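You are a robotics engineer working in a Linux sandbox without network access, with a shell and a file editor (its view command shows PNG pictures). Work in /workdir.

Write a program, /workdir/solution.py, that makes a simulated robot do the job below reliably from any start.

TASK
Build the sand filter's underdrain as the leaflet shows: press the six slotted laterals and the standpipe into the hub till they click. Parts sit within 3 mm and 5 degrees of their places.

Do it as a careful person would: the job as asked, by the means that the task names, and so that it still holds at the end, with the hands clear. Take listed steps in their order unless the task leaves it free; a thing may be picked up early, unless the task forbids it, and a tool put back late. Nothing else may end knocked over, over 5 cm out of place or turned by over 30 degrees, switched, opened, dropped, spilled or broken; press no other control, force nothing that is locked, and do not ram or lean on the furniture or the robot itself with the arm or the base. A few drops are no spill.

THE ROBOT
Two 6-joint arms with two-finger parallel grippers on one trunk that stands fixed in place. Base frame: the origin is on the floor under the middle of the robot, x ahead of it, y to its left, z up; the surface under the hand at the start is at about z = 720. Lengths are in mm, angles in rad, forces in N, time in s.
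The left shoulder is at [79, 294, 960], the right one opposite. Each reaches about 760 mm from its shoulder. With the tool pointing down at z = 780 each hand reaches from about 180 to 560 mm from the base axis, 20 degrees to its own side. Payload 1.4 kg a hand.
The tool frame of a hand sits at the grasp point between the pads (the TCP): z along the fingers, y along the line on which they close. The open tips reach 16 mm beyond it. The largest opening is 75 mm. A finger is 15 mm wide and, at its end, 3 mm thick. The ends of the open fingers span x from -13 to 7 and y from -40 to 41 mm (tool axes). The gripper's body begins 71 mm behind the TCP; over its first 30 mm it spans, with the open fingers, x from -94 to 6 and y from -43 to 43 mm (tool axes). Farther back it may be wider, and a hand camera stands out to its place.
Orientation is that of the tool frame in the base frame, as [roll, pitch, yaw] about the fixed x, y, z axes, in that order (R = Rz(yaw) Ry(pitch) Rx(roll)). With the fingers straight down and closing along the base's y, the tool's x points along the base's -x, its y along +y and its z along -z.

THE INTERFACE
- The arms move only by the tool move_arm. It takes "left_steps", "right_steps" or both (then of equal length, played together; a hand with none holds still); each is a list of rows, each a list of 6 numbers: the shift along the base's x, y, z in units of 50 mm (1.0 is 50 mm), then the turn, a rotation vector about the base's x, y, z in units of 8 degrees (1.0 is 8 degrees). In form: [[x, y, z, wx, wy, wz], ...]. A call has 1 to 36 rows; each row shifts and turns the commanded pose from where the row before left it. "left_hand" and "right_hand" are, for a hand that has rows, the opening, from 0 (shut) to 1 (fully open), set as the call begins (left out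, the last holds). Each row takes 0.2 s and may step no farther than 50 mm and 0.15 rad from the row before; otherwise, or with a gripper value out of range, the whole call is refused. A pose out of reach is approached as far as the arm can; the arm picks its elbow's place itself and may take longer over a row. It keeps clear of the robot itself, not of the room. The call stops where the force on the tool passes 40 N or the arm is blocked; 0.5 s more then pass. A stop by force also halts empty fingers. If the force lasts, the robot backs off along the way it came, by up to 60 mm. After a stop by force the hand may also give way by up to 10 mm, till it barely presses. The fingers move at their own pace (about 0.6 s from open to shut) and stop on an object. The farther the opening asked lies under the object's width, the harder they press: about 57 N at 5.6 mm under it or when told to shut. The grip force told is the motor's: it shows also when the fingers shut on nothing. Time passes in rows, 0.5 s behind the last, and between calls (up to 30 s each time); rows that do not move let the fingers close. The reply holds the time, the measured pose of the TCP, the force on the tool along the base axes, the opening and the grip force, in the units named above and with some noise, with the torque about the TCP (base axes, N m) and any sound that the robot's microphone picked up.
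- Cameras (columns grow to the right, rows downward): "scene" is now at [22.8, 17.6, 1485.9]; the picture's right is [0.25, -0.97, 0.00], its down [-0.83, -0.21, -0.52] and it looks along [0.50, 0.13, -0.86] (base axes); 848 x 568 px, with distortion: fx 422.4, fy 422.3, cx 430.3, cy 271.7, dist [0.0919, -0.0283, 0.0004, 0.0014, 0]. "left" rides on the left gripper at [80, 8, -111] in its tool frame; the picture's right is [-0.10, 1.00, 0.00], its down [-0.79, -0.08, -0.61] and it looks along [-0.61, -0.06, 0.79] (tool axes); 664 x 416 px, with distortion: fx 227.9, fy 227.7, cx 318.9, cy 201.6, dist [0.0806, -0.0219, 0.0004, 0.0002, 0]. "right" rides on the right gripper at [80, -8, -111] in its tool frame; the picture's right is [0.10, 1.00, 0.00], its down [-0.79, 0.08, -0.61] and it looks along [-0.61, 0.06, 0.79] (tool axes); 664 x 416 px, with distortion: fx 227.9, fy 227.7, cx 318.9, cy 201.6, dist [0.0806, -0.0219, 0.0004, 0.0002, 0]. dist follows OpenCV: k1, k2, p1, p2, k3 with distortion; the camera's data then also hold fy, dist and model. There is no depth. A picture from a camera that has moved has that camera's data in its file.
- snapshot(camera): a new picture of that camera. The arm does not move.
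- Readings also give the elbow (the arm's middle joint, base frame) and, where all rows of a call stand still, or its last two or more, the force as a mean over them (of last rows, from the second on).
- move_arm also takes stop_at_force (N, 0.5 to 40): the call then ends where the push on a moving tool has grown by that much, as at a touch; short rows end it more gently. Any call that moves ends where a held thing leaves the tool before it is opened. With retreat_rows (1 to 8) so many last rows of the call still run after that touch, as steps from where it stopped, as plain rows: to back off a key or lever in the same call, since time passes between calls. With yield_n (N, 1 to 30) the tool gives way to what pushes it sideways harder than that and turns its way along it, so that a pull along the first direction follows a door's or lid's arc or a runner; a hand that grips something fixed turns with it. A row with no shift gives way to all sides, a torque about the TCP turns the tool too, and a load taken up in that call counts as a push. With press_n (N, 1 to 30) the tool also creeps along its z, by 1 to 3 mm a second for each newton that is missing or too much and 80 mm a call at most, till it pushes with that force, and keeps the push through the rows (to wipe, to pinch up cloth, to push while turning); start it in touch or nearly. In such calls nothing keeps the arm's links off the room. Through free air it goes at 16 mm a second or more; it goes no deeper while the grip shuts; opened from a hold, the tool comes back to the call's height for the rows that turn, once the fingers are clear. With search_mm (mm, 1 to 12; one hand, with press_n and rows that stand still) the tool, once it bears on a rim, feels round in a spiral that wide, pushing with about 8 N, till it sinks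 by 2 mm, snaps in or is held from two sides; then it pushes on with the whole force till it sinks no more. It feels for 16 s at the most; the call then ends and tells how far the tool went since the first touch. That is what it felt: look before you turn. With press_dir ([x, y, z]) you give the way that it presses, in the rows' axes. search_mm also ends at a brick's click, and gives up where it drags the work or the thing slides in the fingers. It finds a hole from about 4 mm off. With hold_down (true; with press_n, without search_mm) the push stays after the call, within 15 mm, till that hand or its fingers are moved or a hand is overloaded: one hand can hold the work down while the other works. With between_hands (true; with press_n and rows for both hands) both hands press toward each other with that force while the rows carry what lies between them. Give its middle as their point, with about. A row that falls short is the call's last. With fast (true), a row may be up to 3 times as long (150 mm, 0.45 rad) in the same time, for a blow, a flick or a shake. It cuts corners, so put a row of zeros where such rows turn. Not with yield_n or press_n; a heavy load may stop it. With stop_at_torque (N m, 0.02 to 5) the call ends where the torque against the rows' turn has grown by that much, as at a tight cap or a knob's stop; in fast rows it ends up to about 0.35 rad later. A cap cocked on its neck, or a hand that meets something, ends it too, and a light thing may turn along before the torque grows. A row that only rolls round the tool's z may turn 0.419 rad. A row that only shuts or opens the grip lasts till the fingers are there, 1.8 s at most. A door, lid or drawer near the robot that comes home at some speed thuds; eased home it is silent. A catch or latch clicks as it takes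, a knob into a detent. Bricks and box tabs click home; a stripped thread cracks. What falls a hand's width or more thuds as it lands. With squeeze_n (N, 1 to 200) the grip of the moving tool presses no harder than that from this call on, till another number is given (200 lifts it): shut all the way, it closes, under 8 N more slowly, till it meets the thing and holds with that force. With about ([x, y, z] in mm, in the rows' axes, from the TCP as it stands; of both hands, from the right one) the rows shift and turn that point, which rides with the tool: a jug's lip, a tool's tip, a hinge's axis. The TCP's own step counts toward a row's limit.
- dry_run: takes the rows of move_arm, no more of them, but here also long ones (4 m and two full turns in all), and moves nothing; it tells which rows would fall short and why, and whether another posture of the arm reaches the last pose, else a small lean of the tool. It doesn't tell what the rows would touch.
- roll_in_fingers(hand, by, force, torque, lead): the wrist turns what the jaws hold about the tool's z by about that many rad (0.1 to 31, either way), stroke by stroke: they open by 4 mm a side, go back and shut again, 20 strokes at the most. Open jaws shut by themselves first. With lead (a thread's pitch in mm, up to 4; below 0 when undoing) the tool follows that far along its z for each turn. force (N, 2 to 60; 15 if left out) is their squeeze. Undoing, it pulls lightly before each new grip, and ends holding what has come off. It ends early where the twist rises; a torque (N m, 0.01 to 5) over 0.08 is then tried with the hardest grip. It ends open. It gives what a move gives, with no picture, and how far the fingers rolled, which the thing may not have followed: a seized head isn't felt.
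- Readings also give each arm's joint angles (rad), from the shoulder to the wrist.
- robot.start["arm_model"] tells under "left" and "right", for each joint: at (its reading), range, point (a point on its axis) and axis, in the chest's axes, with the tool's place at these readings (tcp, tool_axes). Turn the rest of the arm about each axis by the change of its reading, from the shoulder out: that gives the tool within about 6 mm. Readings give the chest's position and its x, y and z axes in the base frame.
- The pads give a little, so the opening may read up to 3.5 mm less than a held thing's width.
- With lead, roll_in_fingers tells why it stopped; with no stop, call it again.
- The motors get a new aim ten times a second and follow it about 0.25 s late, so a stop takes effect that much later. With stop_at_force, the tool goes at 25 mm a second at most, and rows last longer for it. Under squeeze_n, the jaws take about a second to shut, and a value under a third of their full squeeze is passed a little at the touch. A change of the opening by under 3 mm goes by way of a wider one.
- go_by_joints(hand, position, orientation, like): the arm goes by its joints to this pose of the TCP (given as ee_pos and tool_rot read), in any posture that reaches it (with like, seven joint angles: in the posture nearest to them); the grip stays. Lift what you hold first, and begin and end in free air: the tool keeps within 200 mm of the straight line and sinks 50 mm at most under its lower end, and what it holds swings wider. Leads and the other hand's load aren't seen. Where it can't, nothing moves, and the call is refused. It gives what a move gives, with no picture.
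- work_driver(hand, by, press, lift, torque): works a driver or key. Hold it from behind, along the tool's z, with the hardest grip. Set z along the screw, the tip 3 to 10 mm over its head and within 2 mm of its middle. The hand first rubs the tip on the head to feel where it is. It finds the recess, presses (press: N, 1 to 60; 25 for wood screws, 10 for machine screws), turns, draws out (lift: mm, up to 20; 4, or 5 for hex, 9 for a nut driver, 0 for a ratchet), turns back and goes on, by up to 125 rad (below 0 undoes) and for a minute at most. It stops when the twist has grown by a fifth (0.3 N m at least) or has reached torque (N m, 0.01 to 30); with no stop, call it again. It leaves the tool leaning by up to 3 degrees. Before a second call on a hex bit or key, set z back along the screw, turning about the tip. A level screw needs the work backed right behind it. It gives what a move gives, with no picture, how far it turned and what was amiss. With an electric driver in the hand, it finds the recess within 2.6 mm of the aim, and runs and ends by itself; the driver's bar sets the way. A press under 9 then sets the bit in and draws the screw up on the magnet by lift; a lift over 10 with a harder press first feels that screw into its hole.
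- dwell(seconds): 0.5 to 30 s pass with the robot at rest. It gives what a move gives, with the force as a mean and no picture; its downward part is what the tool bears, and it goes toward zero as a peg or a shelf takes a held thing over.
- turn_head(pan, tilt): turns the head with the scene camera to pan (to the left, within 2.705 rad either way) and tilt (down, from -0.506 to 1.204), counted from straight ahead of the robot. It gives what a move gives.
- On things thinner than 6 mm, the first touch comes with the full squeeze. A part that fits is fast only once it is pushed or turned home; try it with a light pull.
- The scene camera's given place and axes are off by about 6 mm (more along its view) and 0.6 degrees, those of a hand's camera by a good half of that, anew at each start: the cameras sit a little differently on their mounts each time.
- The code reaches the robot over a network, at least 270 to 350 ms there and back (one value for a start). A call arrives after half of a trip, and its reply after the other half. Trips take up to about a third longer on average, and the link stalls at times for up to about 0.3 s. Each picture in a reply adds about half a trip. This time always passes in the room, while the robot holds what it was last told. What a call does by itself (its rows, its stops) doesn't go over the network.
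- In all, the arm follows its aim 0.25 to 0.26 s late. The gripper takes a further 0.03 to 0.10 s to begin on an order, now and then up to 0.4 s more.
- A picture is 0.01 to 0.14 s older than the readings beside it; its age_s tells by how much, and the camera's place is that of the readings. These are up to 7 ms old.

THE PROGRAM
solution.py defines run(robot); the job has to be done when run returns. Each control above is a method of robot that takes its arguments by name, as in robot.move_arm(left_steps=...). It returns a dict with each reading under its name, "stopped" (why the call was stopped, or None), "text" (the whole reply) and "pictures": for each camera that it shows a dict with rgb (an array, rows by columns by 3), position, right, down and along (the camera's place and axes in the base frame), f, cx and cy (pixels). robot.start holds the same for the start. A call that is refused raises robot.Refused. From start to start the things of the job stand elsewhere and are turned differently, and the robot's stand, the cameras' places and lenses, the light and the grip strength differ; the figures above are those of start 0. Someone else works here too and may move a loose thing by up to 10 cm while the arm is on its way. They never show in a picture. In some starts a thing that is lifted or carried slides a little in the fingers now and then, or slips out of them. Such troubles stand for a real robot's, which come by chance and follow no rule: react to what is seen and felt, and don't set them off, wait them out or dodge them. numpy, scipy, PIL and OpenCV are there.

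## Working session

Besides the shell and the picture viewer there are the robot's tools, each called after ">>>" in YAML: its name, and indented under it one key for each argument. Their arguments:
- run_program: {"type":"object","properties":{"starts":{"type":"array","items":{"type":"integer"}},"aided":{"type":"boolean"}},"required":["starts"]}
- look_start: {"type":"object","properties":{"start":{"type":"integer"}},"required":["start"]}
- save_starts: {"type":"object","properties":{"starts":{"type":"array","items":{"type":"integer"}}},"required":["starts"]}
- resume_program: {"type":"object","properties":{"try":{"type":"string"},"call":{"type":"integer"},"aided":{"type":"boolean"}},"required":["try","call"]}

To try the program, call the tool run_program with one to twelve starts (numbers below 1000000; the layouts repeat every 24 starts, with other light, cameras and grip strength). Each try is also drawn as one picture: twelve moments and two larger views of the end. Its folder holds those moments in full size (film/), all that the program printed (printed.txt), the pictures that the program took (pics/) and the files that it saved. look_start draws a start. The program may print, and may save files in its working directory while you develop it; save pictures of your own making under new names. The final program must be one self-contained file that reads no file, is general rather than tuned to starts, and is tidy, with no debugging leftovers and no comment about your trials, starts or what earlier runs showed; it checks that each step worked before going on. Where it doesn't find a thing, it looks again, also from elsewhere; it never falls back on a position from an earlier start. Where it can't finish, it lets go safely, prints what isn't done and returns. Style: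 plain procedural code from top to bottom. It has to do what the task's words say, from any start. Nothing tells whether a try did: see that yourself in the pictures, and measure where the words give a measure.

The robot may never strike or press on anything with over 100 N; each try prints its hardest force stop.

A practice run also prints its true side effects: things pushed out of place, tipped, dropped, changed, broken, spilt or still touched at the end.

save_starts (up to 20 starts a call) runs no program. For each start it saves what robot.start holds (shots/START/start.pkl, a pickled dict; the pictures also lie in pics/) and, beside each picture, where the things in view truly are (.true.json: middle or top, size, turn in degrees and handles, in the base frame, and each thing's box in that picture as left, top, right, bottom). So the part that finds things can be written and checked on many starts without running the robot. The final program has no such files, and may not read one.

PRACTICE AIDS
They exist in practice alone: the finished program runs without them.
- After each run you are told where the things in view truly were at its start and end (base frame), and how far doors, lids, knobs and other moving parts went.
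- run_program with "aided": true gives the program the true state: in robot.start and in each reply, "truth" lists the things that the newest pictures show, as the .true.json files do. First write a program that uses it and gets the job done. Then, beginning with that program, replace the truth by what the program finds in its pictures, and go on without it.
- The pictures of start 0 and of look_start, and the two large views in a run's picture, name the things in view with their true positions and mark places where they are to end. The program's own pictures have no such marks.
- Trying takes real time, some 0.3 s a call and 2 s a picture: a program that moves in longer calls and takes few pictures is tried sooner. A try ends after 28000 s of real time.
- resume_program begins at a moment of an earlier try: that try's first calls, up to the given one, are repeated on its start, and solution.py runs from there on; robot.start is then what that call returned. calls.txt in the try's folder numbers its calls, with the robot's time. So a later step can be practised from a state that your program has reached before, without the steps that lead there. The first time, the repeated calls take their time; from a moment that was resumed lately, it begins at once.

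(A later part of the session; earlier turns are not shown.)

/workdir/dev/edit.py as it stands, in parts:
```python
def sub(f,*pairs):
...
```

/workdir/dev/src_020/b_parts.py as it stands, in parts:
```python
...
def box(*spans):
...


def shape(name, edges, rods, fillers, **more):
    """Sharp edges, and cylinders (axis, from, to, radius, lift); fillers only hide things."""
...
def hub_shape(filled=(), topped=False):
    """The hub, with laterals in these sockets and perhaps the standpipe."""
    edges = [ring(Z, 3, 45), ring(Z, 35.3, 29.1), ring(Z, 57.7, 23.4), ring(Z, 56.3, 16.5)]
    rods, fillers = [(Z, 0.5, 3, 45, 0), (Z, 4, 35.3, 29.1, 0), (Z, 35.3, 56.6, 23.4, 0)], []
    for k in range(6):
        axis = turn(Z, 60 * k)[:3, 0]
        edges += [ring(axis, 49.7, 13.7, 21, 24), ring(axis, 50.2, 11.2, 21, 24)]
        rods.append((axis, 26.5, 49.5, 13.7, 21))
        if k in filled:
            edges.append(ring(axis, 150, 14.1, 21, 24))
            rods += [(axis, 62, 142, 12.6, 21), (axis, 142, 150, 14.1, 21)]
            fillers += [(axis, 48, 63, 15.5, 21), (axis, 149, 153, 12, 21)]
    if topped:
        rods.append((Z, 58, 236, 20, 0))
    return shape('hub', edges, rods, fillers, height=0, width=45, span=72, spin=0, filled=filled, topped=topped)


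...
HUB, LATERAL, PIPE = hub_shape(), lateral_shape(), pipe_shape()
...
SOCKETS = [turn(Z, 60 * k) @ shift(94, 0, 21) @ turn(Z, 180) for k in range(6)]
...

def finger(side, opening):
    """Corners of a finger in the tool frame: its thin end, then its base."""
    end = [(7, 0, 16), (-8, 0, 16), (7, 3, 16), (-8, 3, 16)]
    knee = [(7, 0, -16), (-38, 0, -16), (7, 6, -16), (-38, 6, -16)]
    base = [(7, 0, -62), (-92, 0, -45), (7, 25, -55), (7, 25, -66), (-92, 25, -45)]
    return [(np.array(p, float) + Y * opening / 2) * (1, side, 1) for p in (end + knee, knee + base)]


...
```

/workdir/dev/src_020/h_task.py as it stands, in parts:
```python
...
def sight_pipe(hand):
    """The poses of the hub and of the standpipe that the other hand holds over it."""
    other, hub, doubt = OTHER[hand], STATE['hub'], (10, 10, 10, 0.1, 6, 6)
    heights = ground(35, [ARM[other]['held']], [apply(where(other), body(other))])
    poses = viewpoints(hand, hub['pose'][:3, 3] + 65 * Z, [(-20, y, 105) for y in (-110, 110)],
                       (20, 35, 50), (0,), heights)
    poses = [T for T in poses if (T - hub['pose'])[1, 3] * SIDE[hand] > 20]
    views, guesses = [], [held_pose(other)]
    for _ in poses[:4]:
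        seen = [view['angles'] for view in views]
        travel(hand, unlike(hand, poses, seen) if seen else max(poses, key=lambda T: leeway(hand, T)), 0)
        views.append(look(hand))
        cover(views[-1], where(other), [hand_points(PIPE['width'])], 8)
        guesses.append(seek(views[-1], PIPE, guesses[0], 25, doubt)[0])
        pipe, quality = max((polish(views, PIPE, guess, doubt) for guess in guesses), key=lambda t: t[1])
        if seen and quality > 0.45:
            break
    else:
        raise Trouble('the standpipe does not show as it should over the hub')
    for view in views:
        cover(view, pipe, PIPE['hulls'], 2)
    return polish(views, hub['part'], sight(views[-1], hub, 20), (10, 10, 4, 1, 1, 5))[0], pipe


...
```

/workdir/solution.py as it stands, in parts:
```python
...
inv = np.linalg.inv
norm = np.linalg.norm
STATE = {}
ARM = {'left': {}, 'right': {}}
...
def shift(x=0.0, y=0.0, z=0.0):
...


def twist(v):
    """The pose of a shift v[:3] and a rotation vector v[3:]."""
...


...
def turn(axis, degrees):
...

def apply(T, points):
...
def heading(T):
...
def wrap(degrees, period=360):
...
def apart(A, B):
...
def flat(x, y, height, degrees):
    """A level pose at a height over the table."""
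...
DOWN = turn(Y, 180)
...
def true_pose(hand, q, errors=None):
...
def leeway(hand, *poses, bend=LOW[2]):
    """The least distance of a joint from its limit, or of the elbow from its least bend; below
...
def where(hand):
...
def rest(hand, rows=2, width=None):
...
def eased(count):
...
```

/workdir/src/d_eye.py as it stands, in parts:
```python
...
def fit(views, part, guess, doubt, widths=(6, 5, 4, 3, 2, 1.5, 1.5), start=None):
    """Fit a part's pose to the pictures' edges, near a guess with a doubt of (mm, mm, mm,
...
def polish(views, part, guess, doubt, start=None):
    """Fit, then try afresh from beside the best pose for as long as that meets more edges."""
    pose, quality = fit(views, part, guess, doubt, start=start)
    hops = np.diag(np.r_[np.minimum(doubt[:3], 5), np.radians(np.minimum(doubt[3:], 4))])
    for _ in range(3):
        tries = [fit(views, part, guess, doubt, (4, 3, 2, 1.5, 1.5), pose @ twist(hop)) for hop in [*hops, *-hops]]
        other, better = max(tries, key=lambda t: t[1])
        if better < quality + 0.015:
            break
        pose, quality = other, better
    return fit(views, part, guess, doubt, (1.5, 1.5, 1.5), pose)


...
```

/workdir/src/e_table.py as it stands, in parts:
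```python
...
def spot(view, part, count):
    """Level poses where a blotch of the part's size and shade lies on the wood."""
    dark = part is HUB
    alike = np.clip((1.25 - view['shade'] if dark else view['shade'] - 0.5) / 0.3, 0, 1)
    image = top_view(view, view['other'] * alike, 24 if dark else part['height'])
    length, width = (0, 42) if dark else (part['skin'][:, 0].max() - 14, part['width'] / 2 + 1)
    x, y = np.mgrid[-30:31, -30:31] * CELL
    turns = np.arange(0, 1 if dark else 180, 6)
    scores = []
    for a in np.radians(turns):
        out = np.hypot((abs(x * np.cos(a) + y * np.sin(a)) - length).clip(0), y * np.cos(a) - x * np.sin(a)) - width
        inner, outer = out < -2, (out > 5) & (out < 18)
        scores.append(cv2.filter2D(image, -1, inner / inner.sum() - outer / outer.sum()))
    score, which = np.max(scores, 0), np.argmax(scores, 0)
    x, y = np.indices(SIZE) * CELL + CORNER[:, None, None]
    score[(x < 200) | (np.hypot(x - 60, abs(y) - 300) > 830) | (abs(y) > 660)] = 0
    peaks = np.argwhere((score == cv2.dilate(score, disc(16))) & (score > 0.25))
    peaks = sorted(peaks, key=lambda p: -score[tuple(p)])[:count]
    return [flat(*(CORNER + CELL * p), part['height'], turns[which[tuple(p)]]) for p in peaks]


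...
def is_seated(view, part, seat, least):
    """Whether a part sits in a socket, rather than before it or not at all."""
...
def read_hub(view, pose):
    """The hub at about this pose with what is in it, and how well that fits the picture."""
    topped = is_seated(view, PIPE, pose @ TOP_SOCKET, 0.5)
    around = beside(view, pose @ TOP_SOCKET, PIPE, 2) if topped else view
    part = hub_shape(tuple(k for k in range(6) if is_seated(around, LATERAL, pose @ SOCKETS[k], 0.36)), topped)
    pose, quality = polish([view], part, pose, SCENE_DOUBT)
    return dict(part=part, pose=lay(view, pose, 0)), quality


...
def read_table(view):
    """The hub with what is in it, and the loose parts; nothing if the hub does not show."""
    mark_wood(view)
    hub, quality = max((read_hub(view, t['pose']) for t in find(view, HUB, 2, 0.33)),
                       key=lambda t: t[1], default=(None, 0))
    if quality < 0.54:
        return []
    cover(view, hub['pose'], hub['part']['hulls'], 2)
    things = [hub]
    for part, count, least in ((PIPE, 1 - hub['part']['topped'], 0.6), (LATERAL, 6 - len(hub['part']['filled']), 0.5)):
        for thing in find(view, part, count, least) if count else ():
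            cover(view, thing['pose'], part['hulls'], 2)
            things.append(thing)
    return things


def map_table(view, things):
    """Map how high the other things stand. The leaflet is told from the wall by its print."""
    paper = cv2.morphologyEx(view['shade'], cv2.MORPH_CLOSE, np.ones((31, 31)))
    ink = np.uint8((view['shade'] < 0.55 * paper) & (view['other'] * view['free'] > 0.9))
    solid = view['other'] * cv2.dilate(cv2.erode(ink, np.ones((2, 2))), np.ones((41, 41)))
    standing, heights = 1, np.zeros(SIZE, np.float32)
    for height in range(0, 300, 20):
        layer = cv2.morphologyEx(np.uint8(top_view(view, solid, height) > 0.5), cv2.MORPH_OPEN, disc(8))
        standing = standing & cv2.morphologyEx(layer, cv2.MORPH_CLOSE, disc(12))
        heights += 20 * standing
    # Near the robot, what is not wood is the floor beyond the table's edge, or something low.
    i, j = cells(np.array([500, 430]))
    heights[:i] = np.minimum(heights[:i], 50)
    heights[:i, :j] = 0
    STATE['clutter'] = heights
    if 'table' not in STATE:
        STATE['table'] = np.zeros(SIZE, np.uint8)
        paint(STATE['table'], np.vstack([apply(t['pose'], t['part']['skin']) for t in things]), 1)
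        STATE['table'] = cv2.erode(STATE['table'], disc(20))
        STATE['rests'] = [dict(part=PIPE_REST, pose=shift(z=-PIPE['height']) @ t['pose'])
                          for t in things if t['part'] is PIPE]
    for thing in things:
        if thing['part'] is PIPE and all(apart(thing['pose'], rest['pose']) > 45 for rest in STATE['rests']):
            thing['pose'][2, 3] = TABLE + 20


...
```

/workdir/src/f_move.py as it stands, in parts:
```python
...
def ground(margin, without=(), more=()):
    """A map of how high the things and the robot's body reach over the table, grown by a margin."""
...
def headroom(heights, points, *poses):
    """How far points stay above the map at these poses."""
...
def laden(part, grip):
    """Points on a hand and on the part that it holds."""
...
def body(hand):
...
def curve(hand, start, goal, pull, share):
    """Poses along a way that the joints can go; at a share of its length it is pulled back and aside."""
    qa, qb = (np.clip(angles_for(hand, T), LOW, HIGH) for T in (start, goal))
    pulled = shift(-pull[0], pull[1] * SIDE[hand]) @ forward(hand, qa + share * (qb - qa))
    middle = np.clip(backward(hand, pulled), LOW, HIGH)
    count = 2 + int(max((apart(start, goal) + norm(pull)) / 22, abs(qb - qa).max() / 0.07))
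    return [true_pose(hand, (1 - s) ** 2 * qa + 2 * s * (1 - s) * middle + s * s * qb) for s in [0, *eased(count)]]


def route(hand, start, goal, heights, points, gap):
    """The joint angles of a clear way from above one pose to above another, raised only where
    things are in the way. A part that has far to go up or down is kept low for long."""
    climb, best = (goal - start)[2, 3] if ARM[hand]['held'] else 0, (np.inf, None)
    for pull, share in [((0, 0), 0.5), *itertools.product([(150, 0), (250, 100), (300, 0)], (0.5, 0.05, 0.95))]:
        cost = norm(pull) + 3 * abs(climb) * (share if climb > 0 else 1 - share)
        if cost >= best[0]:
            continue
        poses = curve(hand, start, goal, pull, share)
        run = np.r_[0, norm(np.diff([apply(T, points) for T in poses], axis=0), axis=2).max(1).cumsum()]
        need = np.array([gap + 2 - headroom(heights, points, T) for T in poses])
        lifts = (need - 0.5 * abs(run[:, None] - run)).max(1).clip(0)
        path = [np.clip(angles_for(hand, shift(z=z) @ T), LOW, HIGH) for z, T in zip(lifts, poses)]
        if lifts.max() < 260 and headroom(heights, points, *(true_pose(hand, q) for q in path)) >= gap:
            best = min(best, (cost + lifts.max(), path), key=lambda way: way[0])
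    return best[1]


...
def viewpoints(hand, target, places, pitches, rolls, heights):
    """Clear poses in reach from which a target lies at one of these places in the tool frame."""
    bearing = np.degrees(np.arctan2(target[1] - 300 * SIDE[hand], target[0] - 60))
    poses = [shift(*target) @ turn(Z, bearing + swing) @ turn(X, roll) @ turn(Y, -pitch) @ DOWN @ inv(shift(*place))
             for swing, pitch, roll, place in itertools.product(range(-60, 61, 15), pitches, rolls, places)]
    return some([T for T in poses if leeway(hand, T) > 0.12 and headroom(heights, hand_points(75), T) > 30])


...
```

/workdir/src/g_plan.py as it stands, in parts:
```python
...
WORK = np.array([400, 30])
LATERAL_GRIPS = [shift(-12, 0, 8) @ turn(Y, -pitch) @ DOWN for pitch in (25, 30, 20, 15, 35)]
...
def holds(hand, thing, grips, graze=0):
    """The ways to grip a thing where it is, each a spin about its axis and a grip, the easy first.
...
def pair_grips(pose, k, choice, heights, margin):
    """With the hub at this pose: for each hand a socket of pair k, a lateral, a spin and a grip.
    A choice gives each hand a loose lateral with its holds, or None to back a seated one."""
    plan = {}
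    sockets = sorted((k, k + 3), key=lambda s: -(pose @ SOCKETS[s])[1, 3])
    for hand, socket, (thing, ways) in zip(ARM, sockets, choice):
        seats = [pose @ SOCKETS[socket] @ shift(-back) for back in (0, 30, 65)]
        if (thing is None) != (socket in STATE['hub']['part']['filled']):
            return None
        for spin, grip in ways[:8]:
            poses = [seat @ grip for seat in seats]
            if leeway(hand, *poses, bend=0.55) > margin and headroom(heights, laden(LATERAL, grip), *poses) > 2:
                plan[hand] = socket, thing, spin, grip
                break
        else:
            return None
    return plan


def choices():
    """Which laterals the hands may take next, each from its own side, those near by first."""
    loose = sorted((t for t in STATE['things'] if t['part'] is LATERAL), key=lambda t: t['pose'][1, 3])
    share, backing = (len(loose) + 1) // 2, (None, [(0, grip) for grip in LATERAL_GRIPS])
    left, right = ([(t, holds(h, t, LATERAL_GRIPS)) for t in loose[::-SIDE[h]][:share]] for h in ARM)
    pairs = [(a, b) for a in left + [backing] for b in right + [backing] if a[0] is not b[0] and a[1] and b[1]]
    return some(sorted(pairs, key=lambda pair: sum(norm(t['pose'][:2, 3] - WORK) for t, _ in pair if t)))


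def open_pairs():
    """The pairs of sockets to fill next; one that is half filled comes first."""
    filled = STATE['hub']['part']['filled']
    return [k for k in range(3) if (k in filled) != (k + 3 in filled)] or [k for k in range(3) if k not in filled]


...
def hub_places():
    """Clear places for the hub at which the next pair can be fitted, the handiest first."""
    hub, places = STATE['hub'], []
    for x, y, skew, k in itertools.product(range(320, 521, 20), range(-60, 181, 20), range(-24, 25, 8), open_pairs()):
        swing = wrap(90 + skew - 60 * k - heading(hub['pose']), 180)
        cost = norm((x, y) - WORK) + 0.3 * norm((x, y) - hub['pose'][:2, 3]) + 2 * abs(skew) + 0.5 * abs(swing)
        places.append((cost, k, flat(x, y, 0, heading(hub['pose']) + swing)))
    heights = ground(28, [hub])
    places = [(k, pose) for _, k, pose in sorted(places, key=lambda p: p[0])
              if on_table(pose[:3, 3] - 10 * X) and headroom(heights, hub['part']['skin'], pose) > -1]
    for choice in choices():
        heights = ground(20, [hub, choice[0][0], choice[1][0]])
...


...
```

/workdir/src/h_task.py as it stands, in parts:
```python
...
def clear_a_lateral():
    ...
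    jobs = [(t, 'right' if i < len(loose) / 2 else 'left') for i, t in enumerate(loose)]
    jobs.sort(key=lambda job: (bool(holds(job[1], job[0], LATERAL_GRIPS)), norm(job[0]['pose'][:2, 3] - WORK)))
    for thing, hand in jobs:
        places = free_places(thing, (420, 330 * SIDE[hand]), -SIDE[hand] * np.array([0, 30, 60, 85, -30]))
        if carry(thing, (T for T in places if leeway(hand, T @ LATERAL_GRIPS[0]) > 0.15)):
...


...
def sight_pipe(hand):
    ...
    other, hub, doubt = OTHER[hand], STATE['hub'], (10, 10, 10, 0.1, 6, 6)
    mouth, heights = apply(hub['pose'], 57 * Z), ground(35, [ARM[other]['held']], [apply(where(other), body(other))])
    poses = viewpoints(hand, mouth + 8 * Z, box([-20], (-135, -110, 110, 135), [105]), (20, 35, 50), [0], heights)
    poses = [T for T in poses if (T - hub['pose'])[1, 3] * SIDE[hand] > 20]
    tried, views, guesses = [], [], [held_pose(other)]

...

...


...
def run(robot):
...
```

```bash
cd /workdir/dev; cat > /tmp/e.py <<'EOF'
import sys; sys.path.insert(0,'/workdir/dev')
from edit import *
sub('b_parts.py',
"""    return shape('hub', edges, rods, fillers, height=0, width=45, span=72, spin=0, filled=filled, topped=topped)""",
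"""    return shape('hub', edges, rods, fillers, height=0, width=45, span=72, spin=0,
                 filled=filled, topped=topped)""",
"def finger(side, opening):","def finger(side, width):",
"+ Y * opening / 2) * (1, side, 1)","+ Y * width / 2) * (1, side, 1)")
sub('d_eye.py',
"""        tries = [fit(views, part, guess, doubt, (4, 3, 2, 1.5, 1.5), pose @ twist(hop)) for hop in [*hops, *-hops]]""",
"""        tries = [fit(views, part, guess, doubt, (4, 3, 2, 1.5, 1.5), pose @ twist(hop))
                 for hop in [*hops, *-hops]]""")
sub('e_table.py',
"""        out = np.hypot((abs(x * np.cos(a) + y * np.sin(a)) - length).clip(0), y * np.cos(a) - x * np.sin(a)) - width
""",
"""        along, aside = x * np.cos(a) + y * np.sin(a), y * np.cos(a) - x * np.sin(a)
        out = np.hypot((abs(along) - length).clip(0), aside) - width
""",
"""    part = hub_shape(tuple(k for k in range(6) if is_seated(around, LATERAL, pose @ SOCKETS[k], 0.36)), topped)
""",
"""    filled = tuple(k for k in range(6) if is_seated(around, LATERAL, pose @ SOCKETS[k], 0.36))
    part = hub_shape(filled, topped)
""",
"""    for part, count, least in ((PIPE, 1 - hub['part']['topped'], 0.6), (LATERAL, 6 - len(hub['part']['filled']), 0.5)):
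""",
"""    for part, count, least in ((PIPE, 1 - hub['part']['topped'], 0.6),
                               (LATERAL, 6 - len(hub['part']['filled']), 0.5)):
""",
"all(apart(thing['pose'], rest['pose']) > 45 for rest in STATE['rests'])",
"all(apart(thing['pose'], bed['pose']) > 45 for bed in STATE['rests'])")
sub('f_move.py',
"""    return [true_pose(hand, (1 - s) ** 2 * qa + 2 * s * (1 - s) * middle + s * s * qb) for s in [0, *eased(count)]]""",
"""    return [true_pose(hand, (1 - s) ** 2 * qa + 2 * s * (1 - s) * middle + s * s * qb)
            for s in [0, *eased(count)]]""",
"""    for pull, share in [((0, 0), 0.5), *itertools.product([(150, 0), (250, 100), (300, 0)], (0.5, 0.05, 0.95))]:
""",
"""    detours = itertools.product([(150, 0), (250, 100), (300, 0)], (0.5, 0.05, 0.95))
    for pull, share in [((0, 0), 0.5), *detours]:
""",
"        run = np.r_[0, norm(","        gone = np.r_[0, norm(",
"abs(run[:, None] - run)","abs(gone[:, None] - gone)",
"""    poses = [shift(*target) @ turn(Z, bearing + swing) @ turn(X, roll) @ turn(Y, -pitch) @ DOWN @ inv(shift(*place))
             for swing, pitch, roll, place in itertools.product(range(-60, 61, 15), pitches, rolls, places)]
""",
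"""    turns = [turn(Z, bearing + swing) @ turn(X, roll) @ turn(Y, -pitch) @ DOWN
             for swing, pitch, roll in itertools.product(range(-60, 61, 15), pitches, rolls)]
    poses = [shift(*target) @ T @ inv(shift(*place)) for T in turns for place in places]
""")
sub('g_plan.py',
"""            if leeway(hand, *poses, bend=0.55) > margin and headroom(heights, laden(LATERAL, grip), *poses) > 2:
""",
"""            in_reach = leeway(hand, *poses, bend=0.55) > margin
            if in_reach and headroom(heights, laden(LATERAL, grip), *poses) > 2:
""",
"""    pairs = [(a, b) for a in left + [backing] for b in right + [backing] if a[0] is not b[0] and a[1] and b[1]]
""",
"""    pairs = [(a, b) for a in left + [backing] for b in right + [backing]
             if a[0] is not b[0] and a[1] and b[1]]
""",
"""    return [k for k in range(3) if (k in filled) != (k + 3 in filled)] or [k for k in range(3) if k not in filled]
""",
"""    halves = [k for k in range(3) if (k in filled) != (k + 3 in filled)]
    return halves or [k for k in range(3) if k not in filled]
""",
"""    for x, y, skew, k in itertools.product(range(320, 521, 20), range(-60, 181, 20), range(-24, 25, 8), open_pairs()):
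        swing = wrap(90 + skew - 60 * k - heading(hub['pose']), 180)
        cost = norm((x, y) - WORK) + 0.3 * norm((x, y) - hub['pose'][:2, 3]) + 2 * abs(skew) + 0.5 * abs(swing)
        places.append((cost, k, flat(x, y, 0, heading(hub['pose']) + swing)))
""",
"""    spots = box(range(320, 521, 20), range(-60, 181, 20))
    for p, skew, k in itertools.product(spots, range(-24, 25, 8), open_pairs()):
        swing = wrap(90 + skew - 60 * k - heading(hub['pose']), 180)
        cost = norm(p - WORK) + 0.3 * norm(p - hub['pose'][:2, 3]) + 2 * abs(skew) + 0.5 * abs(swing)
        places.append((cost, k, flat(*p, 0, heading(hub['pose']) + swing)))
""")
sub('h_task.py',
"""    jobs.sort(key=lambda job: (bool(holds(job[1], job[0], LATERAL_GRIPS)), norm(job[0]['pose'][:2, 3] - WORK)))
""",
"""    jobs.sort(key=lambda job: (bool(holds(job[1], job[0], LATERAL_GRIPS)),
                               norm(job[0]['pose'][:2, 3] - WORK)))
""",
"""    mouth, heights = apply(hub['pose'], 57 * Z), ground(35, [ARM[other]['held']], [apply(where(other), body(other))])
    poses = viewpoints(hand, mouth + 8 * Z, box([-20], (-135, -110, 110, 135), [105]), (20, 35, 50), [0], heights)
""",
"""    heights = ground(35, [ARM[other]['held']], [apply(where(other), body(other))])
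    mouth, places = apply(hub['pose'], 57 * Z), box([-20], (-135, -110, 110, 135), [105])
    poses = viewpoints(hand, mouth + 8 * Z, places, (20, 35, 50), [0], heights)
""")
EOF
python /tmp/e.py; cd ..; ./build.sh; awk 'length>110{print NR": "length}' solution.py; cat dev/simall.sh; cd dev; timeout 560 bash simall.sh "list(range(24))" 2>&1 | tail -40
```

```text
1307 lines
export OMP_NUM_THREADS=1 OPENBLAS_NUM_THREADS=1
(timeout 550 python sim.py "($1)[0::2]" > /tmp/s0.txt 2>&1 &  timeout 550 python sim.py "($1)[1::2]" > /tmp/s1.txt 2>&1; wait); cat /tmp/s0.txt /tmp/s1.txt | cut -c1-300
0  5 1626 call168 hub>420,60 calr134 pair1.6 hub>420,60 pair1.7 hub>420,60 pair1.7 r,-20,g0,210 b[54, 129] PIPE1.9 [Done: the six laterals and the standpipe are pressed into the hub.]
2  3 1544 call173 calr146 pair1.6 hub>400,40 pair1.9 hub>400,40 pair1.8 r,-55,g0,210 b[51, 132] PIPE2.0 [Done: the six laterals and the standpipe are pressed into the hub.]
4  8 1640 call207 hub>460,100 calr91 pair1.5 hub>460,40 pair1.5 hub>460,40 pair1.5 r,-65,g2,210 b[70, 130] PIPE2.1 [Done: the six laterals and the standpipe are pressed into the hub.]
6  6 1646 call132 hub>480,40 calr118 pair1.4 hub>480,40 pair1.4 hub>480,40 pair1.5 r,-55,g2,50 b[71, 168] PIPE2.0 [Done: the six laterals and the standpipe are pressed into the hub.]
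8  7 1605 call158 hub>420,100 calr120 pair1.6 hub>400,40 pair1.9 hub>400,40 pair1.8 r,-20,g1,30 b[51, 132] PIPE1.9 [Done: the six laterals and the standpipe are pressed into the hub.]
10  5 1641 call122 hub>460,80 calr104 pair1.4 hub>440,40 pair1.6 hub>440,40 pair1.6 r,-5,g6,320 b[58, 165] PIPE1.2 [Done: the six laterals and the standpipe are pressed into the hub.]
12  7 1609 call166 hub>420,120 calr99 pair1.5 hub>400,40 pair1.8 hub>400,40 pair1.8 r,-25,g0,0 b[147, 51] PIPE2.3 [Done: the six laterals and the standpipe are pressed into the hub.]
14  5 1621 call158 hub>440,40 calr138 pair1.6 hub>440,40 pair1.6 hub>440,40 pair1.6 r,-40,g0,210 b[58, 129] PIPE2.0 [Done: the six laterals and the standpipe are pressed into the hub.]
16  3 1499 call184 calr95 pair1.4 hub>420,40 pair1.7 hub>420,40 pair1.7 r,-25,g1,150 b[57, 127] PIPE1.8 [Done: the six laterals and the standpipe are pressed into the hub.]
18  4 1528 call187 calr129 pair1.2 hub>400,40 pair1.8 hub>400,40 pair1.8 r,-55,g0,210 b[51, 132] PIPE2.0 [Done: the six laterals and the standpipe are pressed into the hub.]
20  12 1679 call172 hub>400,80 calr114 pair1.7 hub>400,40 pair1.8 lat>450,-240 hub>400,40 pair1.8 r,-15,g0,210 b[55, 132] PIPE2.0 [Done: the six laterals and the standpipe are pressed into the hub.]
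22  4 1512 call148 calr134 pair1.8 hub>400,20 pair1.9 hub>400,20 pair1.9 r,-40,g0,30 b[53, 124] PIPE2.1 [Done: the six laterals and the standpipe are pressed into the hub.]
1  5 1562 call124 calr182 pair1.6 hub>400,20 pair1.9 hub>400,20 pair1.9 r,-45,g2,180 b[160, 53] PIPE2.2 [Done: the six laterals and the standpipe are pressed into the hub.]
3  14 1757 call124 hub>420,40 calr138 pair1.7 hub>420,40 pair1.7 lat>390,330 hub>400,40 pair1.7 r,-15,g0,150 b[51, 132] PIPE2.0 [Done: the six laterals and the standpipe are pressed into the hub.]
5  6 1643 call204 hub>400,100 calr105 pair1.7 hub>400,40 pair1.8 hub>400,40 pair1.8 r,-10,g1,30 b[51, 132] PIPE1.9 [Done: the six laterals and the standpipe are pressed into the hub.]
7  4 1506 call199 calr123 pair1.6 hub>400,40 pair1.8 hub>400,40 pair1.8 r,-25,g0,210 b[51, 132] PIPE2.0 [Done: the six laterals and the standpipe are pressed into the hub.]
9  9 1629 call198 hub>460,140 calr75 pair1.0 hub>420,60 pair1.7 hub>400,40 pair1.8 r,0,g6,80 b[162, 51] PIPE1.5 [Done: the six laterals and the standpipe are pressed into the hub.]
11  10 1599 call154 hub>400,20 calr138 pair1.9 hub>400,20 pair1.9 hub>400,20 pair1.9 r,-30,g0,30 b[53, 124] PIPE2.1 [Done: the six laterals and the standpipe are pressed into the hub.]
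13  3 1540 call164 calr138 pair1.6 hub>440,40 pair1.7 hub>440,40 pair1.6 r,-45,g0,90 b[58, 129] PIPE2.0 [Done: the six laterals and the standpipe are pressed into the hub.]
15  13 1729 call126 hub>400,40 calr131 pair1.8 hub>400,40 pair1.8 lat>420,-240 hub>400,40 pair1.8 r,-20,g0,150 b[51, 132] PIPE2.0 [Done: the six laterals and the standpipe are pressed into the hub.]
17  7 1747 call121 hub>420,40 calr140 pair1.7 hub>400,100 pair1.7 lat>420,-210 hub>360,60 pair2.0 r,0,g6,150 b[49, 131] PIPE1.4 [Done: the six laterals and the standpipe are pressed into the hub.]
19  4 1502 call150 calr71 pair1.0 hub>420,20 pair1.8 hub>420,20 pair1.8 r,-55,g2,90 b[55, 125] PIPE2.2 [Done: the six laterals and the standpipe are pressed into the hub.]
21  4 1548 call144 calr91 pair1.2 hub>400,40 pair1.8 hub>400,40 pair1.8 r,-15,g1,90 b[51, 132] PIPE1.9 [Done: the six laterals and the standpipe are pressed into the hub.]
23  4 1529 call182 calr112 pair1.1 hub>400,40 pair1.8 hub>400,40 pair1.8 r,-20,g0,90 b[51, 132] PIPE2.0 [Done: the six laterals and the standpipe are pressed into the hub.]
```

>>> run_program:
  starts: [120,121,122,123,124,125,126,127,128,129,130,131]
  aided: false

```text
start 120: the program ran to its end; ended at 736 s after 309 calls; force stops 0; side effects: none; picture: runs/028_start120/film.png
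truly, at the start (base frame, mm): filter hub middle [450.0, 59.0, 749.0], turned 86.0 degrees; slotted lateral middle [619.0, 493.0, 734.0], turned -97.0 degrees; slotted lateral middle [458.0, 424.0, 734.0], turned -104.0 degrees; slotted lateral middle [414.0, 254.0, 734.0], turned -105.0 degrees; slotted lateral middle [511.0, -34.0, 734.0], turned -86.0 degrees; slotted lateral middle [485.0, -143.0, 734.0], turned -94.0 degrees; slotted lateral middle [507.0, -233.0, 734.0], turned -109.0 degrees; standpipe middle [628.0, -153.0, 748.0], turned -3.0 degrees
truly, at the end (base frame, mm): filter hub middle [423.0, 40.0, 749.0], turned -29.0 degrees; slotted lateral middle [423.0, 134.0, 741.0], turned -179.0 degrees; slotted lateral middle [505.0, 88.0, 741.0], turned 121.0 degrees; slotted lateral middle [506.0, -7.0, 741.0], turned 61.0 degrees; slotted lateral middle [341.0, 86.0, 741.0], turned -119.0 degrees; slotted lateral middle [342.0, -8.0, 741.0], turned -59.0 degrees; slotted lateral middle [424.0, -55.0, 741.0], turned 1.0 degrees; standpipe middle [423.0, 40.0, 859.0], turned -10.0 degrees; hinge pin middle [383.0, 776.0, 730.0], turned -90.0 degrees
Done: the six laterals and the standpipe are pressed into the hub.

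start 121: the program ran to its end; ended at 684 s after 289 calls; force stops 0; side effects: none; picture: runs/028_start121/film.png
truly, at the start (base frame, mm): filter hub middle [445.0, -74.0, 749.0], turned -26.0 degrees; slotted lateral middle [462.0, 334.0, 734.0], turned -68.0 degrees; slotted lateral middle [401.0, 235.0, 734.0], turned -86.0 degrees; slotted lateral middle [490.0, 68.0, 734.0], turned -53.0 degrees; slotted lateral middle [482.0, -204.0, 734.0], turned -62.0 degrees; slotted lateral middle [482.0, -336.0, 734.0], turned -102.0 degrees; slotted lateral middle [464.0, -443.0, 734.0], turned -71.0 degrees; standpipe middle [641.0, -351.0, 748.0], turned 15.0 degrees; pipe rest middle [643.0, -351.0, 727.0], turned -75.0 degrees
truly, at the end (base frame, mm): filter hub middle [398.0, 6.0, 749.0], turned 88.0 degrees; slotted lateral middle [401.0, 100.0, 741.0], turned 178.0 degrees; slotted lateral middle [318.0, 56.0, 741.0], turned -122.0 degrees; slotted lateral middle [315.0, -39.0, 741.0], turned -62.0 degrees; slotted lateral middle [481.0, 51.0, 741.0], turned 118.0 degrees; slotted lateral middle [479.0, -43.0, 741.0], turned 58.0 degrees; slotted lateral middle [396.0, -88.0, 741.0], turned -2.0 degrees; standpipe middle [398.0, 6.0, 859.0], turned -37.0 degrees; hinge pin middle [383.0, 576.0, 730.0], turned -90.0 degrees; hose cuff middle [485.0, 560.0, 748.0], turned -90.0 degrees
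Done: the six laterals and the standpipe are pressed into the hub.

start 122: the program ran to its end; ended at 714 s after 310 calls; force stops 0; side effects: none; picture: runs/028_start122/film.png
truly, at the start (base frame, mm): filter hub middle [420.0, 34.0, 749.0], turned 72.0 degrees; slotted lateral middle [451.0, 537.0, 734.0], turned -77.0 degrees; slotted lateral middle [603.0, 410.0, 734.0], turned -90.0 degrees; slotted lateral middle [414.0, 343.0, 734.0], turned -72.0 degrees; slotted lateral middle [586.0, -5.0, 734.0], turned -90.0 degrees; slotted lateral middle [473.0, -90.0, 734.0], turned -103.0 degrees; slotted lateral middle [439.0, -219.0, 734.0], turned -73.0 degrees; standpipe middle [659.0, -161.0, 748.0], turned 22.0 degrees
truly, at the end (base frame, mm): filter hub middle [409.0, 40.0, 749.0], turned -30.0 degrees; slotted lateral middle [409.0, 134.0, 741.0], turned 180.0 degrees; slotted lateral middle [491.0, 87.0, 741.0], turned 120.0 degrees; slotted lateral middle [490.0, -7.0, 741.0], turned 60.0 degrees; slotted lateral middle [327.0, 87.0, 741.0], turned -120.0 degrees; slotted lateral middle [409.0, -54.0, 741.0], turned 0.0 degrees; slotted lateral middle [327.0, -7.0, 741.0], turned -60.0 degrees; standpipe middle [409.0, 40.0, 859.0], turned -43.0 degrees; hinge pin middle [383.0, 776.0, 730.0], turned -90.0 degrees
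Looking again, since the lateral is not where it was.
Done: the six laterals and the standpipe are pressed into the hub.

start 123: the program ran to its end; ended at 787 s after 329 calls; force stops 0; side effects: none; picture: runs/028_start123/film.png
truly, at the start (base frame, mm): filter hub middle [523.0, 40.0, 749.0], turned 162.0 degrees; slotted lateral middle [401.0, 335.0, 734.0], turned -124.0 degrees; slotted lateral middle [323.0, 222.0, 734.0], turned -90.0 degrees; slotted lateral middle [375.0, 148.0, 734.0], turned -91.0 degrees; slotted lateral middle [404.0, -248.0, 734.0], turned -111.0 degrees; slotted lateral middle [361.0, -334.0, 734.0], turned -81.0 degrees; slotted lateral middle [331.0, -424.0, 734.0], turned -71.0 degrees; standpipe middle [536.0, -358.0, 748.0], turned -2.0 degrees; hose cuff middle [385.0, 560.0, 748.0], turned -90.0 degrees; hinge pin middle [283.0, 576.0, 730.0], turned -90.0 degrees; vacuum head wheel middle [506.0, 500.0, 748.0], turned -90.0 degrees; vacuum head wheel middle [504.0, 560.0, 748.0], turned -90.0 degrees; vacuum head wheel middle [506.0, 620.0, 748.0], turned -90.0 degrees; wheel rest middle [505.0, 590.0, 725.0], turned -90.0 degrees; vacuum head wheel middle [506.0, 680.0, 748.0], turned -90.0 degrees; pipe rest middle [538.0, -358.0, 727.0], turned -92.0 degrees
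truly, at the end (base frame, mm): filter hub middle [402.0, 36.0, 749.0], turned 30.0 degrees; slotted lateral middle [484.0, 83.0, 741.0], turned 120.0 degrees; slotted lateral middle [403.0, 130.0, 741.0], turned 180.0 degrees; slotted lateral middle [484.0, -11.0, 741.0], turned 60.0 degrees; slotted lateral middle [321.0, 83.0, 741.0], turned -120.0 degrees; slotted lateral middle [321.0, -11.0, 741.0], turned -60.0 degrees; slotted lateral middle [402.0, -58.0, 741.0], turned 0.0 degrees; standpipe middle [402.0, 36.0, 859.0], turned 1.0 degrees; hinge pin middle [283.0, 576.0, 730.0], turned -90.0 degrees; hose cuff middle [385.0, 560.0, 748.0], turned -90.0 degrees; vacuum head wheel middle [504.0, 560.0, 748.0], turned -90.0 degrees; vacuum head wheel middle [506.0, 620.0, 748.0], turned -90.0 degrees; vacuum head wheel middle [506.0, 500.0, 748.0], turned -90.0 degrees; wheel rest middle [505.0, 590.0, 725.0], turned -90.0 degrees; vacuum head wheel middle [506.0, 680.0, 748.0], turned -90.0 degrees
Done: the six laterals and the standpipe are pressed into the hub.

start 124: the program ran to its end; ended at 925 s after 390 calls; force stops 0; side effects: none; picture: runs/028_start124/film.png
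truly, at the start (base frame, mm): filter hub middle [458.0, 189.0, 749.0], turned 104.0 degrees; slotted lateral middle [556.0, 476.0, 734.0], turned -101.0 degrees; slotted lateral middle [582.0, 368.0, 734.0], turned -85.0 degrees; slotted lateral middle [589.0, 249.0, 734.0], turned -114.0 degrees; slotted lateral middle [592.0, -43.0, 734.0], turned -107.0 degrees; slotted lateral middle [522.0, -182.0, 734.0], turned -110.0 degrees; slotted lateral middle [514.0, -270.0, 734.0], turned -91.0 degrees; standpipe middle [744.0, -179.0, 748.0], turned 19.0 degrees
truly, at the end (base frame, mm): filter hub middle [446.0, 30.0, 749.0], turned -30.0 degrees; slotted lateral middle [446.0, 125.0, 741.0], turned 180.0 degrees; slotted lateral middle [527.0, 77.0, 741.0], turned 120.0 degrees; slotted lateral middle [527.0, -17.0, 741.0], turned 60.0 degrees; slotted lateral middle [364.0, 78.0, 741.0], turned -120.0 degrees; slotted lateral middle [364.0, -17.0, 741.0], turned -60.0 degrees; slotted lateral middle [446.0, -64.0, 741.0], turned 0.0 degrees; standpipe middle [446.0, 30.0, 859.0], turned -58.0 degrees; hinge pin middle [433.0, 726.0, 730.0], turned -90.0 degrees
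Looking again, since the left hand does not get to see the hub.
Done: the six laterals and the standpipe are pressed into the hub.

start 125: the program ran to its end; ended at 768 s after 319 calls; force stops 0; side effects: none; picture: runs/028_start125/film.png
truly, at the start (base frame, mm): filter hub middle [431.0, 123.0, 749.0], turned 7.0 degrees; slotted lateral middle [558.0, 482.0, 734.0], turned -97.0 degrees; slotted lateral middle [538.0, 385.0, 734.0], turned -82.0 degrees; slotted lateral middle [355.0, 223.0, 734.0], turned -106.0 degrees; slotted lateral middle [362.0, 4.0, 734.0], turned -120.0 degrees; slotted lateral middle [492.0, -151.0, 734.0], turned -117.0 degrees; slotted lateral middle [386.0, -285.0, 734.0], turned -115.0 degrees; standpipe middle [615.0, -160.0, 748.0], turned -10.0 degrees
truly, at the end (base frame, mm): filter hub middle [395.0, 35.0, 749.0], turned -92.0 degrees; slotted lateral middle [398.0, 129.0, 741.0], turned 178.0 degrees; slotted lateral middle [478.0, 80.0, 741.0], turned 118.0 degrees; slotted lateral middle [475.0, -14.0, 741.0], turned 58.0 degrees; slotted lateral middle [315.0, 84.0, 741.0], turned -122.0 degrees; slotted lateral middle [312.0, -10.0, 741.0], turned -62.0 degrees; slotted lateral middle [393.0, -59.0, 741.0], turned -2.0 degrees; standpipe middle [395.0, 35.0, 859.0], turned -4.0 degrees; hinge pin middle [333.0, 726.0, 730.0], turned -90.0 degrees; hose cuff middle [435.0, 710.0, 748.0], turned -90.0 degrees
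Done: the six laterals and the standpipe are pressed into the hub.

start 126: the program ran to its end; ended at 737 s after 306 calls; force stops 0; side effects: none; picture: runs/028_start126/film.png
truly, at the start (base frame, mm): filter hub middle [551.0, 118.0, 749.0], turned -4.0 degrees; slotted lateral middle [682.0, 424.0, 734.0], turned -67.0 degrees; slotted lateral middle [557.0, 317.0, 734.0], turned -87.0 degrees; slotted lateral middle [524.0, 244.0, 734.0], turned -75.0 degrees; slotted lateral middle [501.0, -123.0, 734.0], turned -62.0 degrees; slotted lateral middle [508.0, -221.0, 734.0], turned -74.0 degrees; slotted lateral middle [614.0, -313.0, 734.0], turned -113.0 degrees; standpipe middle [766.0, -239.0, 748.0], turned -11.0 degrees; hinge pin middle [433.0, 676.0, 730.0], turned -90.0 degrees; hose cuff middle [535.0, 660.0, 748.0], turned -90.0 degrees
truly, at the end (base frame, mm): filter hub middle [471.0, 36.0, 749.0], turned 90.0 degrees; slotted lateral middle [471.0, 130.0, 741.0], turned -180.0 degrees; slotted lateral middle [390.0, 83.0, 741.0], turned -120.0 degrees; slotted lateral middle [390.0, -11.0, 741.0], turned -60.0 degrees; slotted lateral middle [553.0, 84.0, 741.0], turned 120.0 degrees; slotted lateral middle [553.0, -11.0, 741.0], turned 60.0 degrees; slotted lateral middle [472.0, -58.0, 741.0], turned 0.0 degrees; standpipe middle [471.0, 36.0, 859.0], turned -46.0 degrees; hinge pin middle [433.0, 676.0, 730.0], turned -90.0 degrees
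Done: the six laterals and the standpipe are pressed into the hub.

start 127: the program ran to its end; ended at 694 s after 295 calls; force stops 0; side effects: none; picture: runs/028_start127/film.png
truly, at the start (base frame, mm): filter hub middle [423.0, 89.0, 749.0], turned 66.0 degrees; slotted lateral middle [523.0, 494.0, 734.0], turned -73.0 degrees; slotted lateral middle [397.0, 373.0, 734.0], turned -85.0 degrees; slotted lateral middle [439.0, 218.0, 734.0], turned -90.0 degrees; slotted lateral middle [442.0, -92.0, 734.0], turned -82.0 degrees; slotted lateral middle [401.0, -161.0, 734.0], turned -91.0 degrees; slotted lateral middle [545.0, -280.0, 734.0], turned -98.0 degrees; standpipe middle [638.0, -79.0, 748.0], turned 0.0 degrees; pipe rest middle [640.0, -80.0, 727.0], turned -90.0 degrees
truly, at the end (base frame, mm): filter hub middle [389.0, 27.0, 749.0], turned -32.0 degrees; slotted lateral middle [393.0, 121.0, 741.0], turned 178.0 degrees; slotted lateral middle [473.0, 71.0, 741.0], turned 118.0 degrees; slotted lateral middle [469.0, -23.0, 741.0], turned 58.0 degrees; slotted lateral middle [310.0, 77.0, 741.0], turned -122.0 degrees; slotted lateral middle [306.0, -17.0, 741.0], turned -62.0 degrees; slotted lateral middle [386.0, -67.0, 741.0], turned -2.0 degrees; standpipe middle [389.0, 27.0, 859.0], turned -6.0 degrees; hinge pin middle [383.0, 726.0, 730.0], turned -90.0 degrees; hose cuff middle [485.0, 710.0, 748.0], turned -90.0 degrees
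Done: the six laterals and the standpipe are pressed into the hub.

start 128: the program ran to its end; ended at 749 s after 318 calls; force stops 0; side effects: none; picture: runs/028_start128/film.png
truly, at the start (base frame, mm): filter hub middle [533.0, 198.0, 749.0], turned -74.0 degrees; slotted lateral middle [410.0, 452.0, 734.0], turned -86.0 degrees; slotted lateral middle [531.0, 388.0, 734.0], turned -80.0 degrees; slotted lateral middle [430.0, 308.0, 734.0], turned -96.0 degrees; slotted lateral middle [364.0, -12.0, 734.0], turned -76.0 degrees; slotted lateral middle [528.0, -57.0, 734.0], turned -54.0 degrees; slotted lateral middle [466.0, -185.0, 734.0], turned -81.0 degrees; standpipe middle [651.0, -140.0, 748.0], turned -9.0 degrees
truly, at the end (base frame, mm): filter hub middle [397.0, 37.0, 749.0], turned 149.0 degrees; slotted lateral middle [399.0, 131.0, 741.0], turned 179.0 degrees; slotted lateral middle [480.0, 83.0, 741.0], turned 119.0 degrees; slotted lateral middle [478.0, -12.0, 741.0], turned 59.0 degrees; slotted lateral middle [316.0, 86.0, 741.0], turned -121.0 degrees; slotted lateral middle [315.0, -8.0, 741.0], turned -61.0 degrees; slotted lateral middle [395.0, -57.0, 741.0], turned -1.0 degrees; standpipe middle [397.0, 37.0, 859.0], turned -3.0 degrees; hinge pin middle [333.0, 726.0, 730.0], turned -90.0 degrees; hose cuff middle [435.0, 710.0, 748.0], turned -90.0 degrees
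Looking again, since the lateral is not where it was.
Done: the six laterals and the standpipe are pressed into the hub.

start 129: the program ran to its end; ended at 730 s after 312 calls; force stops 0; side effects: none; picture: runs/028_start129/film.png
truly, at the start (base frame, mm): filter hub middle [479.0, 235.0, 749.0], turned 95.0 degrees; slotted lateral middle [470.0, 521.0, 734.0], turned -93.0 degrees; slotted lateral middle [343.0, 435.0, 734.0], turned -104.0 degrees; slotted lateral middle [515.0, 368.0, 734.0], turned -115.0 degrees; slotted lateral middle [493.0, 41.0, 734.0], turned -58.0 degrees; slotted lateral middle [395.0, -84.0, 734.0], turned -55.0 degrees; slotted lateral middle [353.0, -190.0, 734.0], turned -104.0 degrees; standpipe middle [561.0, -139.0, 748.0], turned -23.0 degrees; pipe rest middle [562.0, -140.0, 727.0], turned -113.0 degrees
truly, at the end (base frame, mm): filter hub middle [405.0, 57.0, 749.0], turned -150.0 degrees; slotted lateral middle [405.0, 151.0, 741.0], turned 180.0 degrees; slotted lateral middle [323.0, 104.0, 741.0], turned -120.0 degrees; slotted lateral middle [323.0, 10.0, 741.0], turned -60.0 degrees; slotted lateral middle [486.0, 104.0, 741.0], turned 120.0 degrees; slotted lateral middle [486.0, 9.0, 741.0], turned 60.0 degrees; slotted lateral middle [404.0, -37.0, 741.0], turned 0.0 degrees; standpipe middle [405.0, 57.0, 859.0], turned -10.0 degrees; hinge pin middle [283.0, 776.0, 730.0], turned -90.0 degrees; hose cuff middle [385.0, 760.0, 748.0], turned -90.0 degrees; vacuum head wheel middle [506.0, 700.0, 748.0], turned -90.0 degrees
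Done: the six laterals and the standpipe are pressed into the hub.

start 130: the program ran to its end; ended at 883 s after 360 calls; force stops 0; side effects: none; picture: runs/028_start130/film.png
truly, at the start (base frame, mm): filter hub middle [493.0, -20.0, 749.0], turned -163.0 degrees; slotted lateral middle [537.0, 485.0, 734.0], turned -95.0 degrees; slotted lateral middle [521.0, 387.0, 734.0], turned -91.0 degrees; slotted lateral middle [490.0, 193.0, 734.0], turned -96.0 degrees; slotted lateral middle [453.0, -120.0, 734.0], turned -87.0 degrees; slotted lateral middle [450.0, -181.0, 734.0], turned -86.0 degrees; slotted lateral middle [502.0, -255.0, 734.0], turned -109.0 degrees; standpipe middle [652.0, -196.0, 748.0], turned -28.0 degrees; leaflet middle [742.0, 149.0, 853.0], turned -100.0 degrees
truly, at the end (base frame, mm): filter hub middle [434.0, 16.0, 749.0], turned -29.0 degrees; slotted lateral middle [433.0, 110.0, 741.0], turned -179.0 degrees; slotted lateral middle [352.0, 62.0, 741.0], turned -119.0 degrees; slotted lateral middle [353.0, -32.0, 741.0], turned -59.0 degrees; slotted lateral middle [515.0, 64.0, 741.0], turned 121.0 degrees; slotted lateral middle [516.0, -30.0, 741.0], turned 61.0 degrees; slotted lateral middle [435.0, -78.0, 741.0], turned 1.0 degrees; standpipe middle [434.0, 16.0, 859.0], turned -25.0 degrees; hinge pin middle [333.0, 726.0, 730.0], turned -90.0 degrees; hose cuff middle [435.0, 710.0, 748.0], turned -90.0 degrees
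Looking again, since the right hand does not get to see the hub.
Done: the six laterals and the standpipe are pressed into the hub.

start 131: the program ran to its end; ended at 776 s after 322 calls; force stops 0; side effects: none; picture: runs/028_start131/film.png
truly, at the start (base frame, mm): filter hub middle [515.0, 123.0, 749.0], turned 6.0 degrees; slotted lateral middle [555.0, 379.0, 734.0], turned -81.0 degrees; slotted lateral middle [388.0, 298.0, 734.0], turned -95.0 degrees; slotted lateral middle [384.0, 142.0, 734.0], turned -106.0 degrees; slotted lateral middle [461.0, -189.0, 734.0], turned -76.0 degrees; slotted lateral middle [487.0, -275.0, 734.0], turned -86.0 degrees; slotted lateral middle [547.0, -392.0, 734.0], turned -69.0 degrees; standpipe middle [606.0, -203.0, 748.0], turned 11.0 degrees
truly, at the end (base frame, mm): filter hub middle [387.0, 29.0, 749.0], turned 148.0 degrees; slotted lateral middle [390.0, 123.0, 741.0], turned 178.0 degrees; slotted lateral middle [307.0, 79.0, 741.0], turned -122.0 degrees; slotted lateral middle [303.0, -15.0, 741.0], turned -62.0 degrees; slotted lateral middle [470.0, 73.0, 741.0], turned 118.0 degrees; slotted lateral middle [467.0, -21.0, 741.0], turned 58.0 degrees; slotted lateral middle [383.0, -66.0, 741.0], turned -2.0 degrees; standpipe middle [387.0, 29.0, 859.0], turned 6.0 degrees; hinge pin middle [333.0, 626.0, 730.0], turned -90.0 degrees; hose cuff middle [435.0, 610.0, 748.0], turned -90.0 degrees
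Looking again, since the standpipe slipped out of the right hand.
Done: the six laterals and the standpipe are pressed into the hub.
```

```bash
cd /workdir; md5sum solution.py; wc -l solution.py; ls runs | tail -14; ls runs/028_start131 runs/028_start131/film; tail -5 runs/028_start131/calls.txt | cut -c1-300; for d in runs/028_*; do echo $d $(grep -o -i "snap[a-z ]*" $d/calls.txt | wc -l) $(grep -o -i "thud" $d/calls.txt | wc -l); done
```

```text
edcb5b14cc1af9e5ea1f176a5906a7a4  solution.py
1307 solution.py
026_start30
027_start37
028_start120
028_start121
028_start122
028_start123
028_start124
028_start125
028_start126
028_start127
028_start128
028_start129
028_start130
028_start131
runs/028_start131:
calls.txt
film
film.png
pics
printed.txt
solution.py

runs/028_start131/film:
00_0s.png
01_50s.png
02_94s.png
03_120s.png
04_169s.png
05_234s.png
06_328s.png
07_431s.png
08_560s.png
09_645s.png
10_728s.png
11_776s.png
318 759.5 s move_arm
319 765.8 s move_arm
320 773.9 s move_arm
321 775.6 s move_arm
322 776.0 s snapshot
runs/028_start120 52 0
runs/028_start121 48 0
runs/028_start122 53 0
runs/028_start123 55 0
runs/028_start124 66 0
runs/028_start125 52 0
runs/028_start126 52 0
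runs/028_start127 49 0
runs/028_start128 55 0
runs/028_start129 52 0
runs/028_start130 62 0
runs/028_start131 55 0
```

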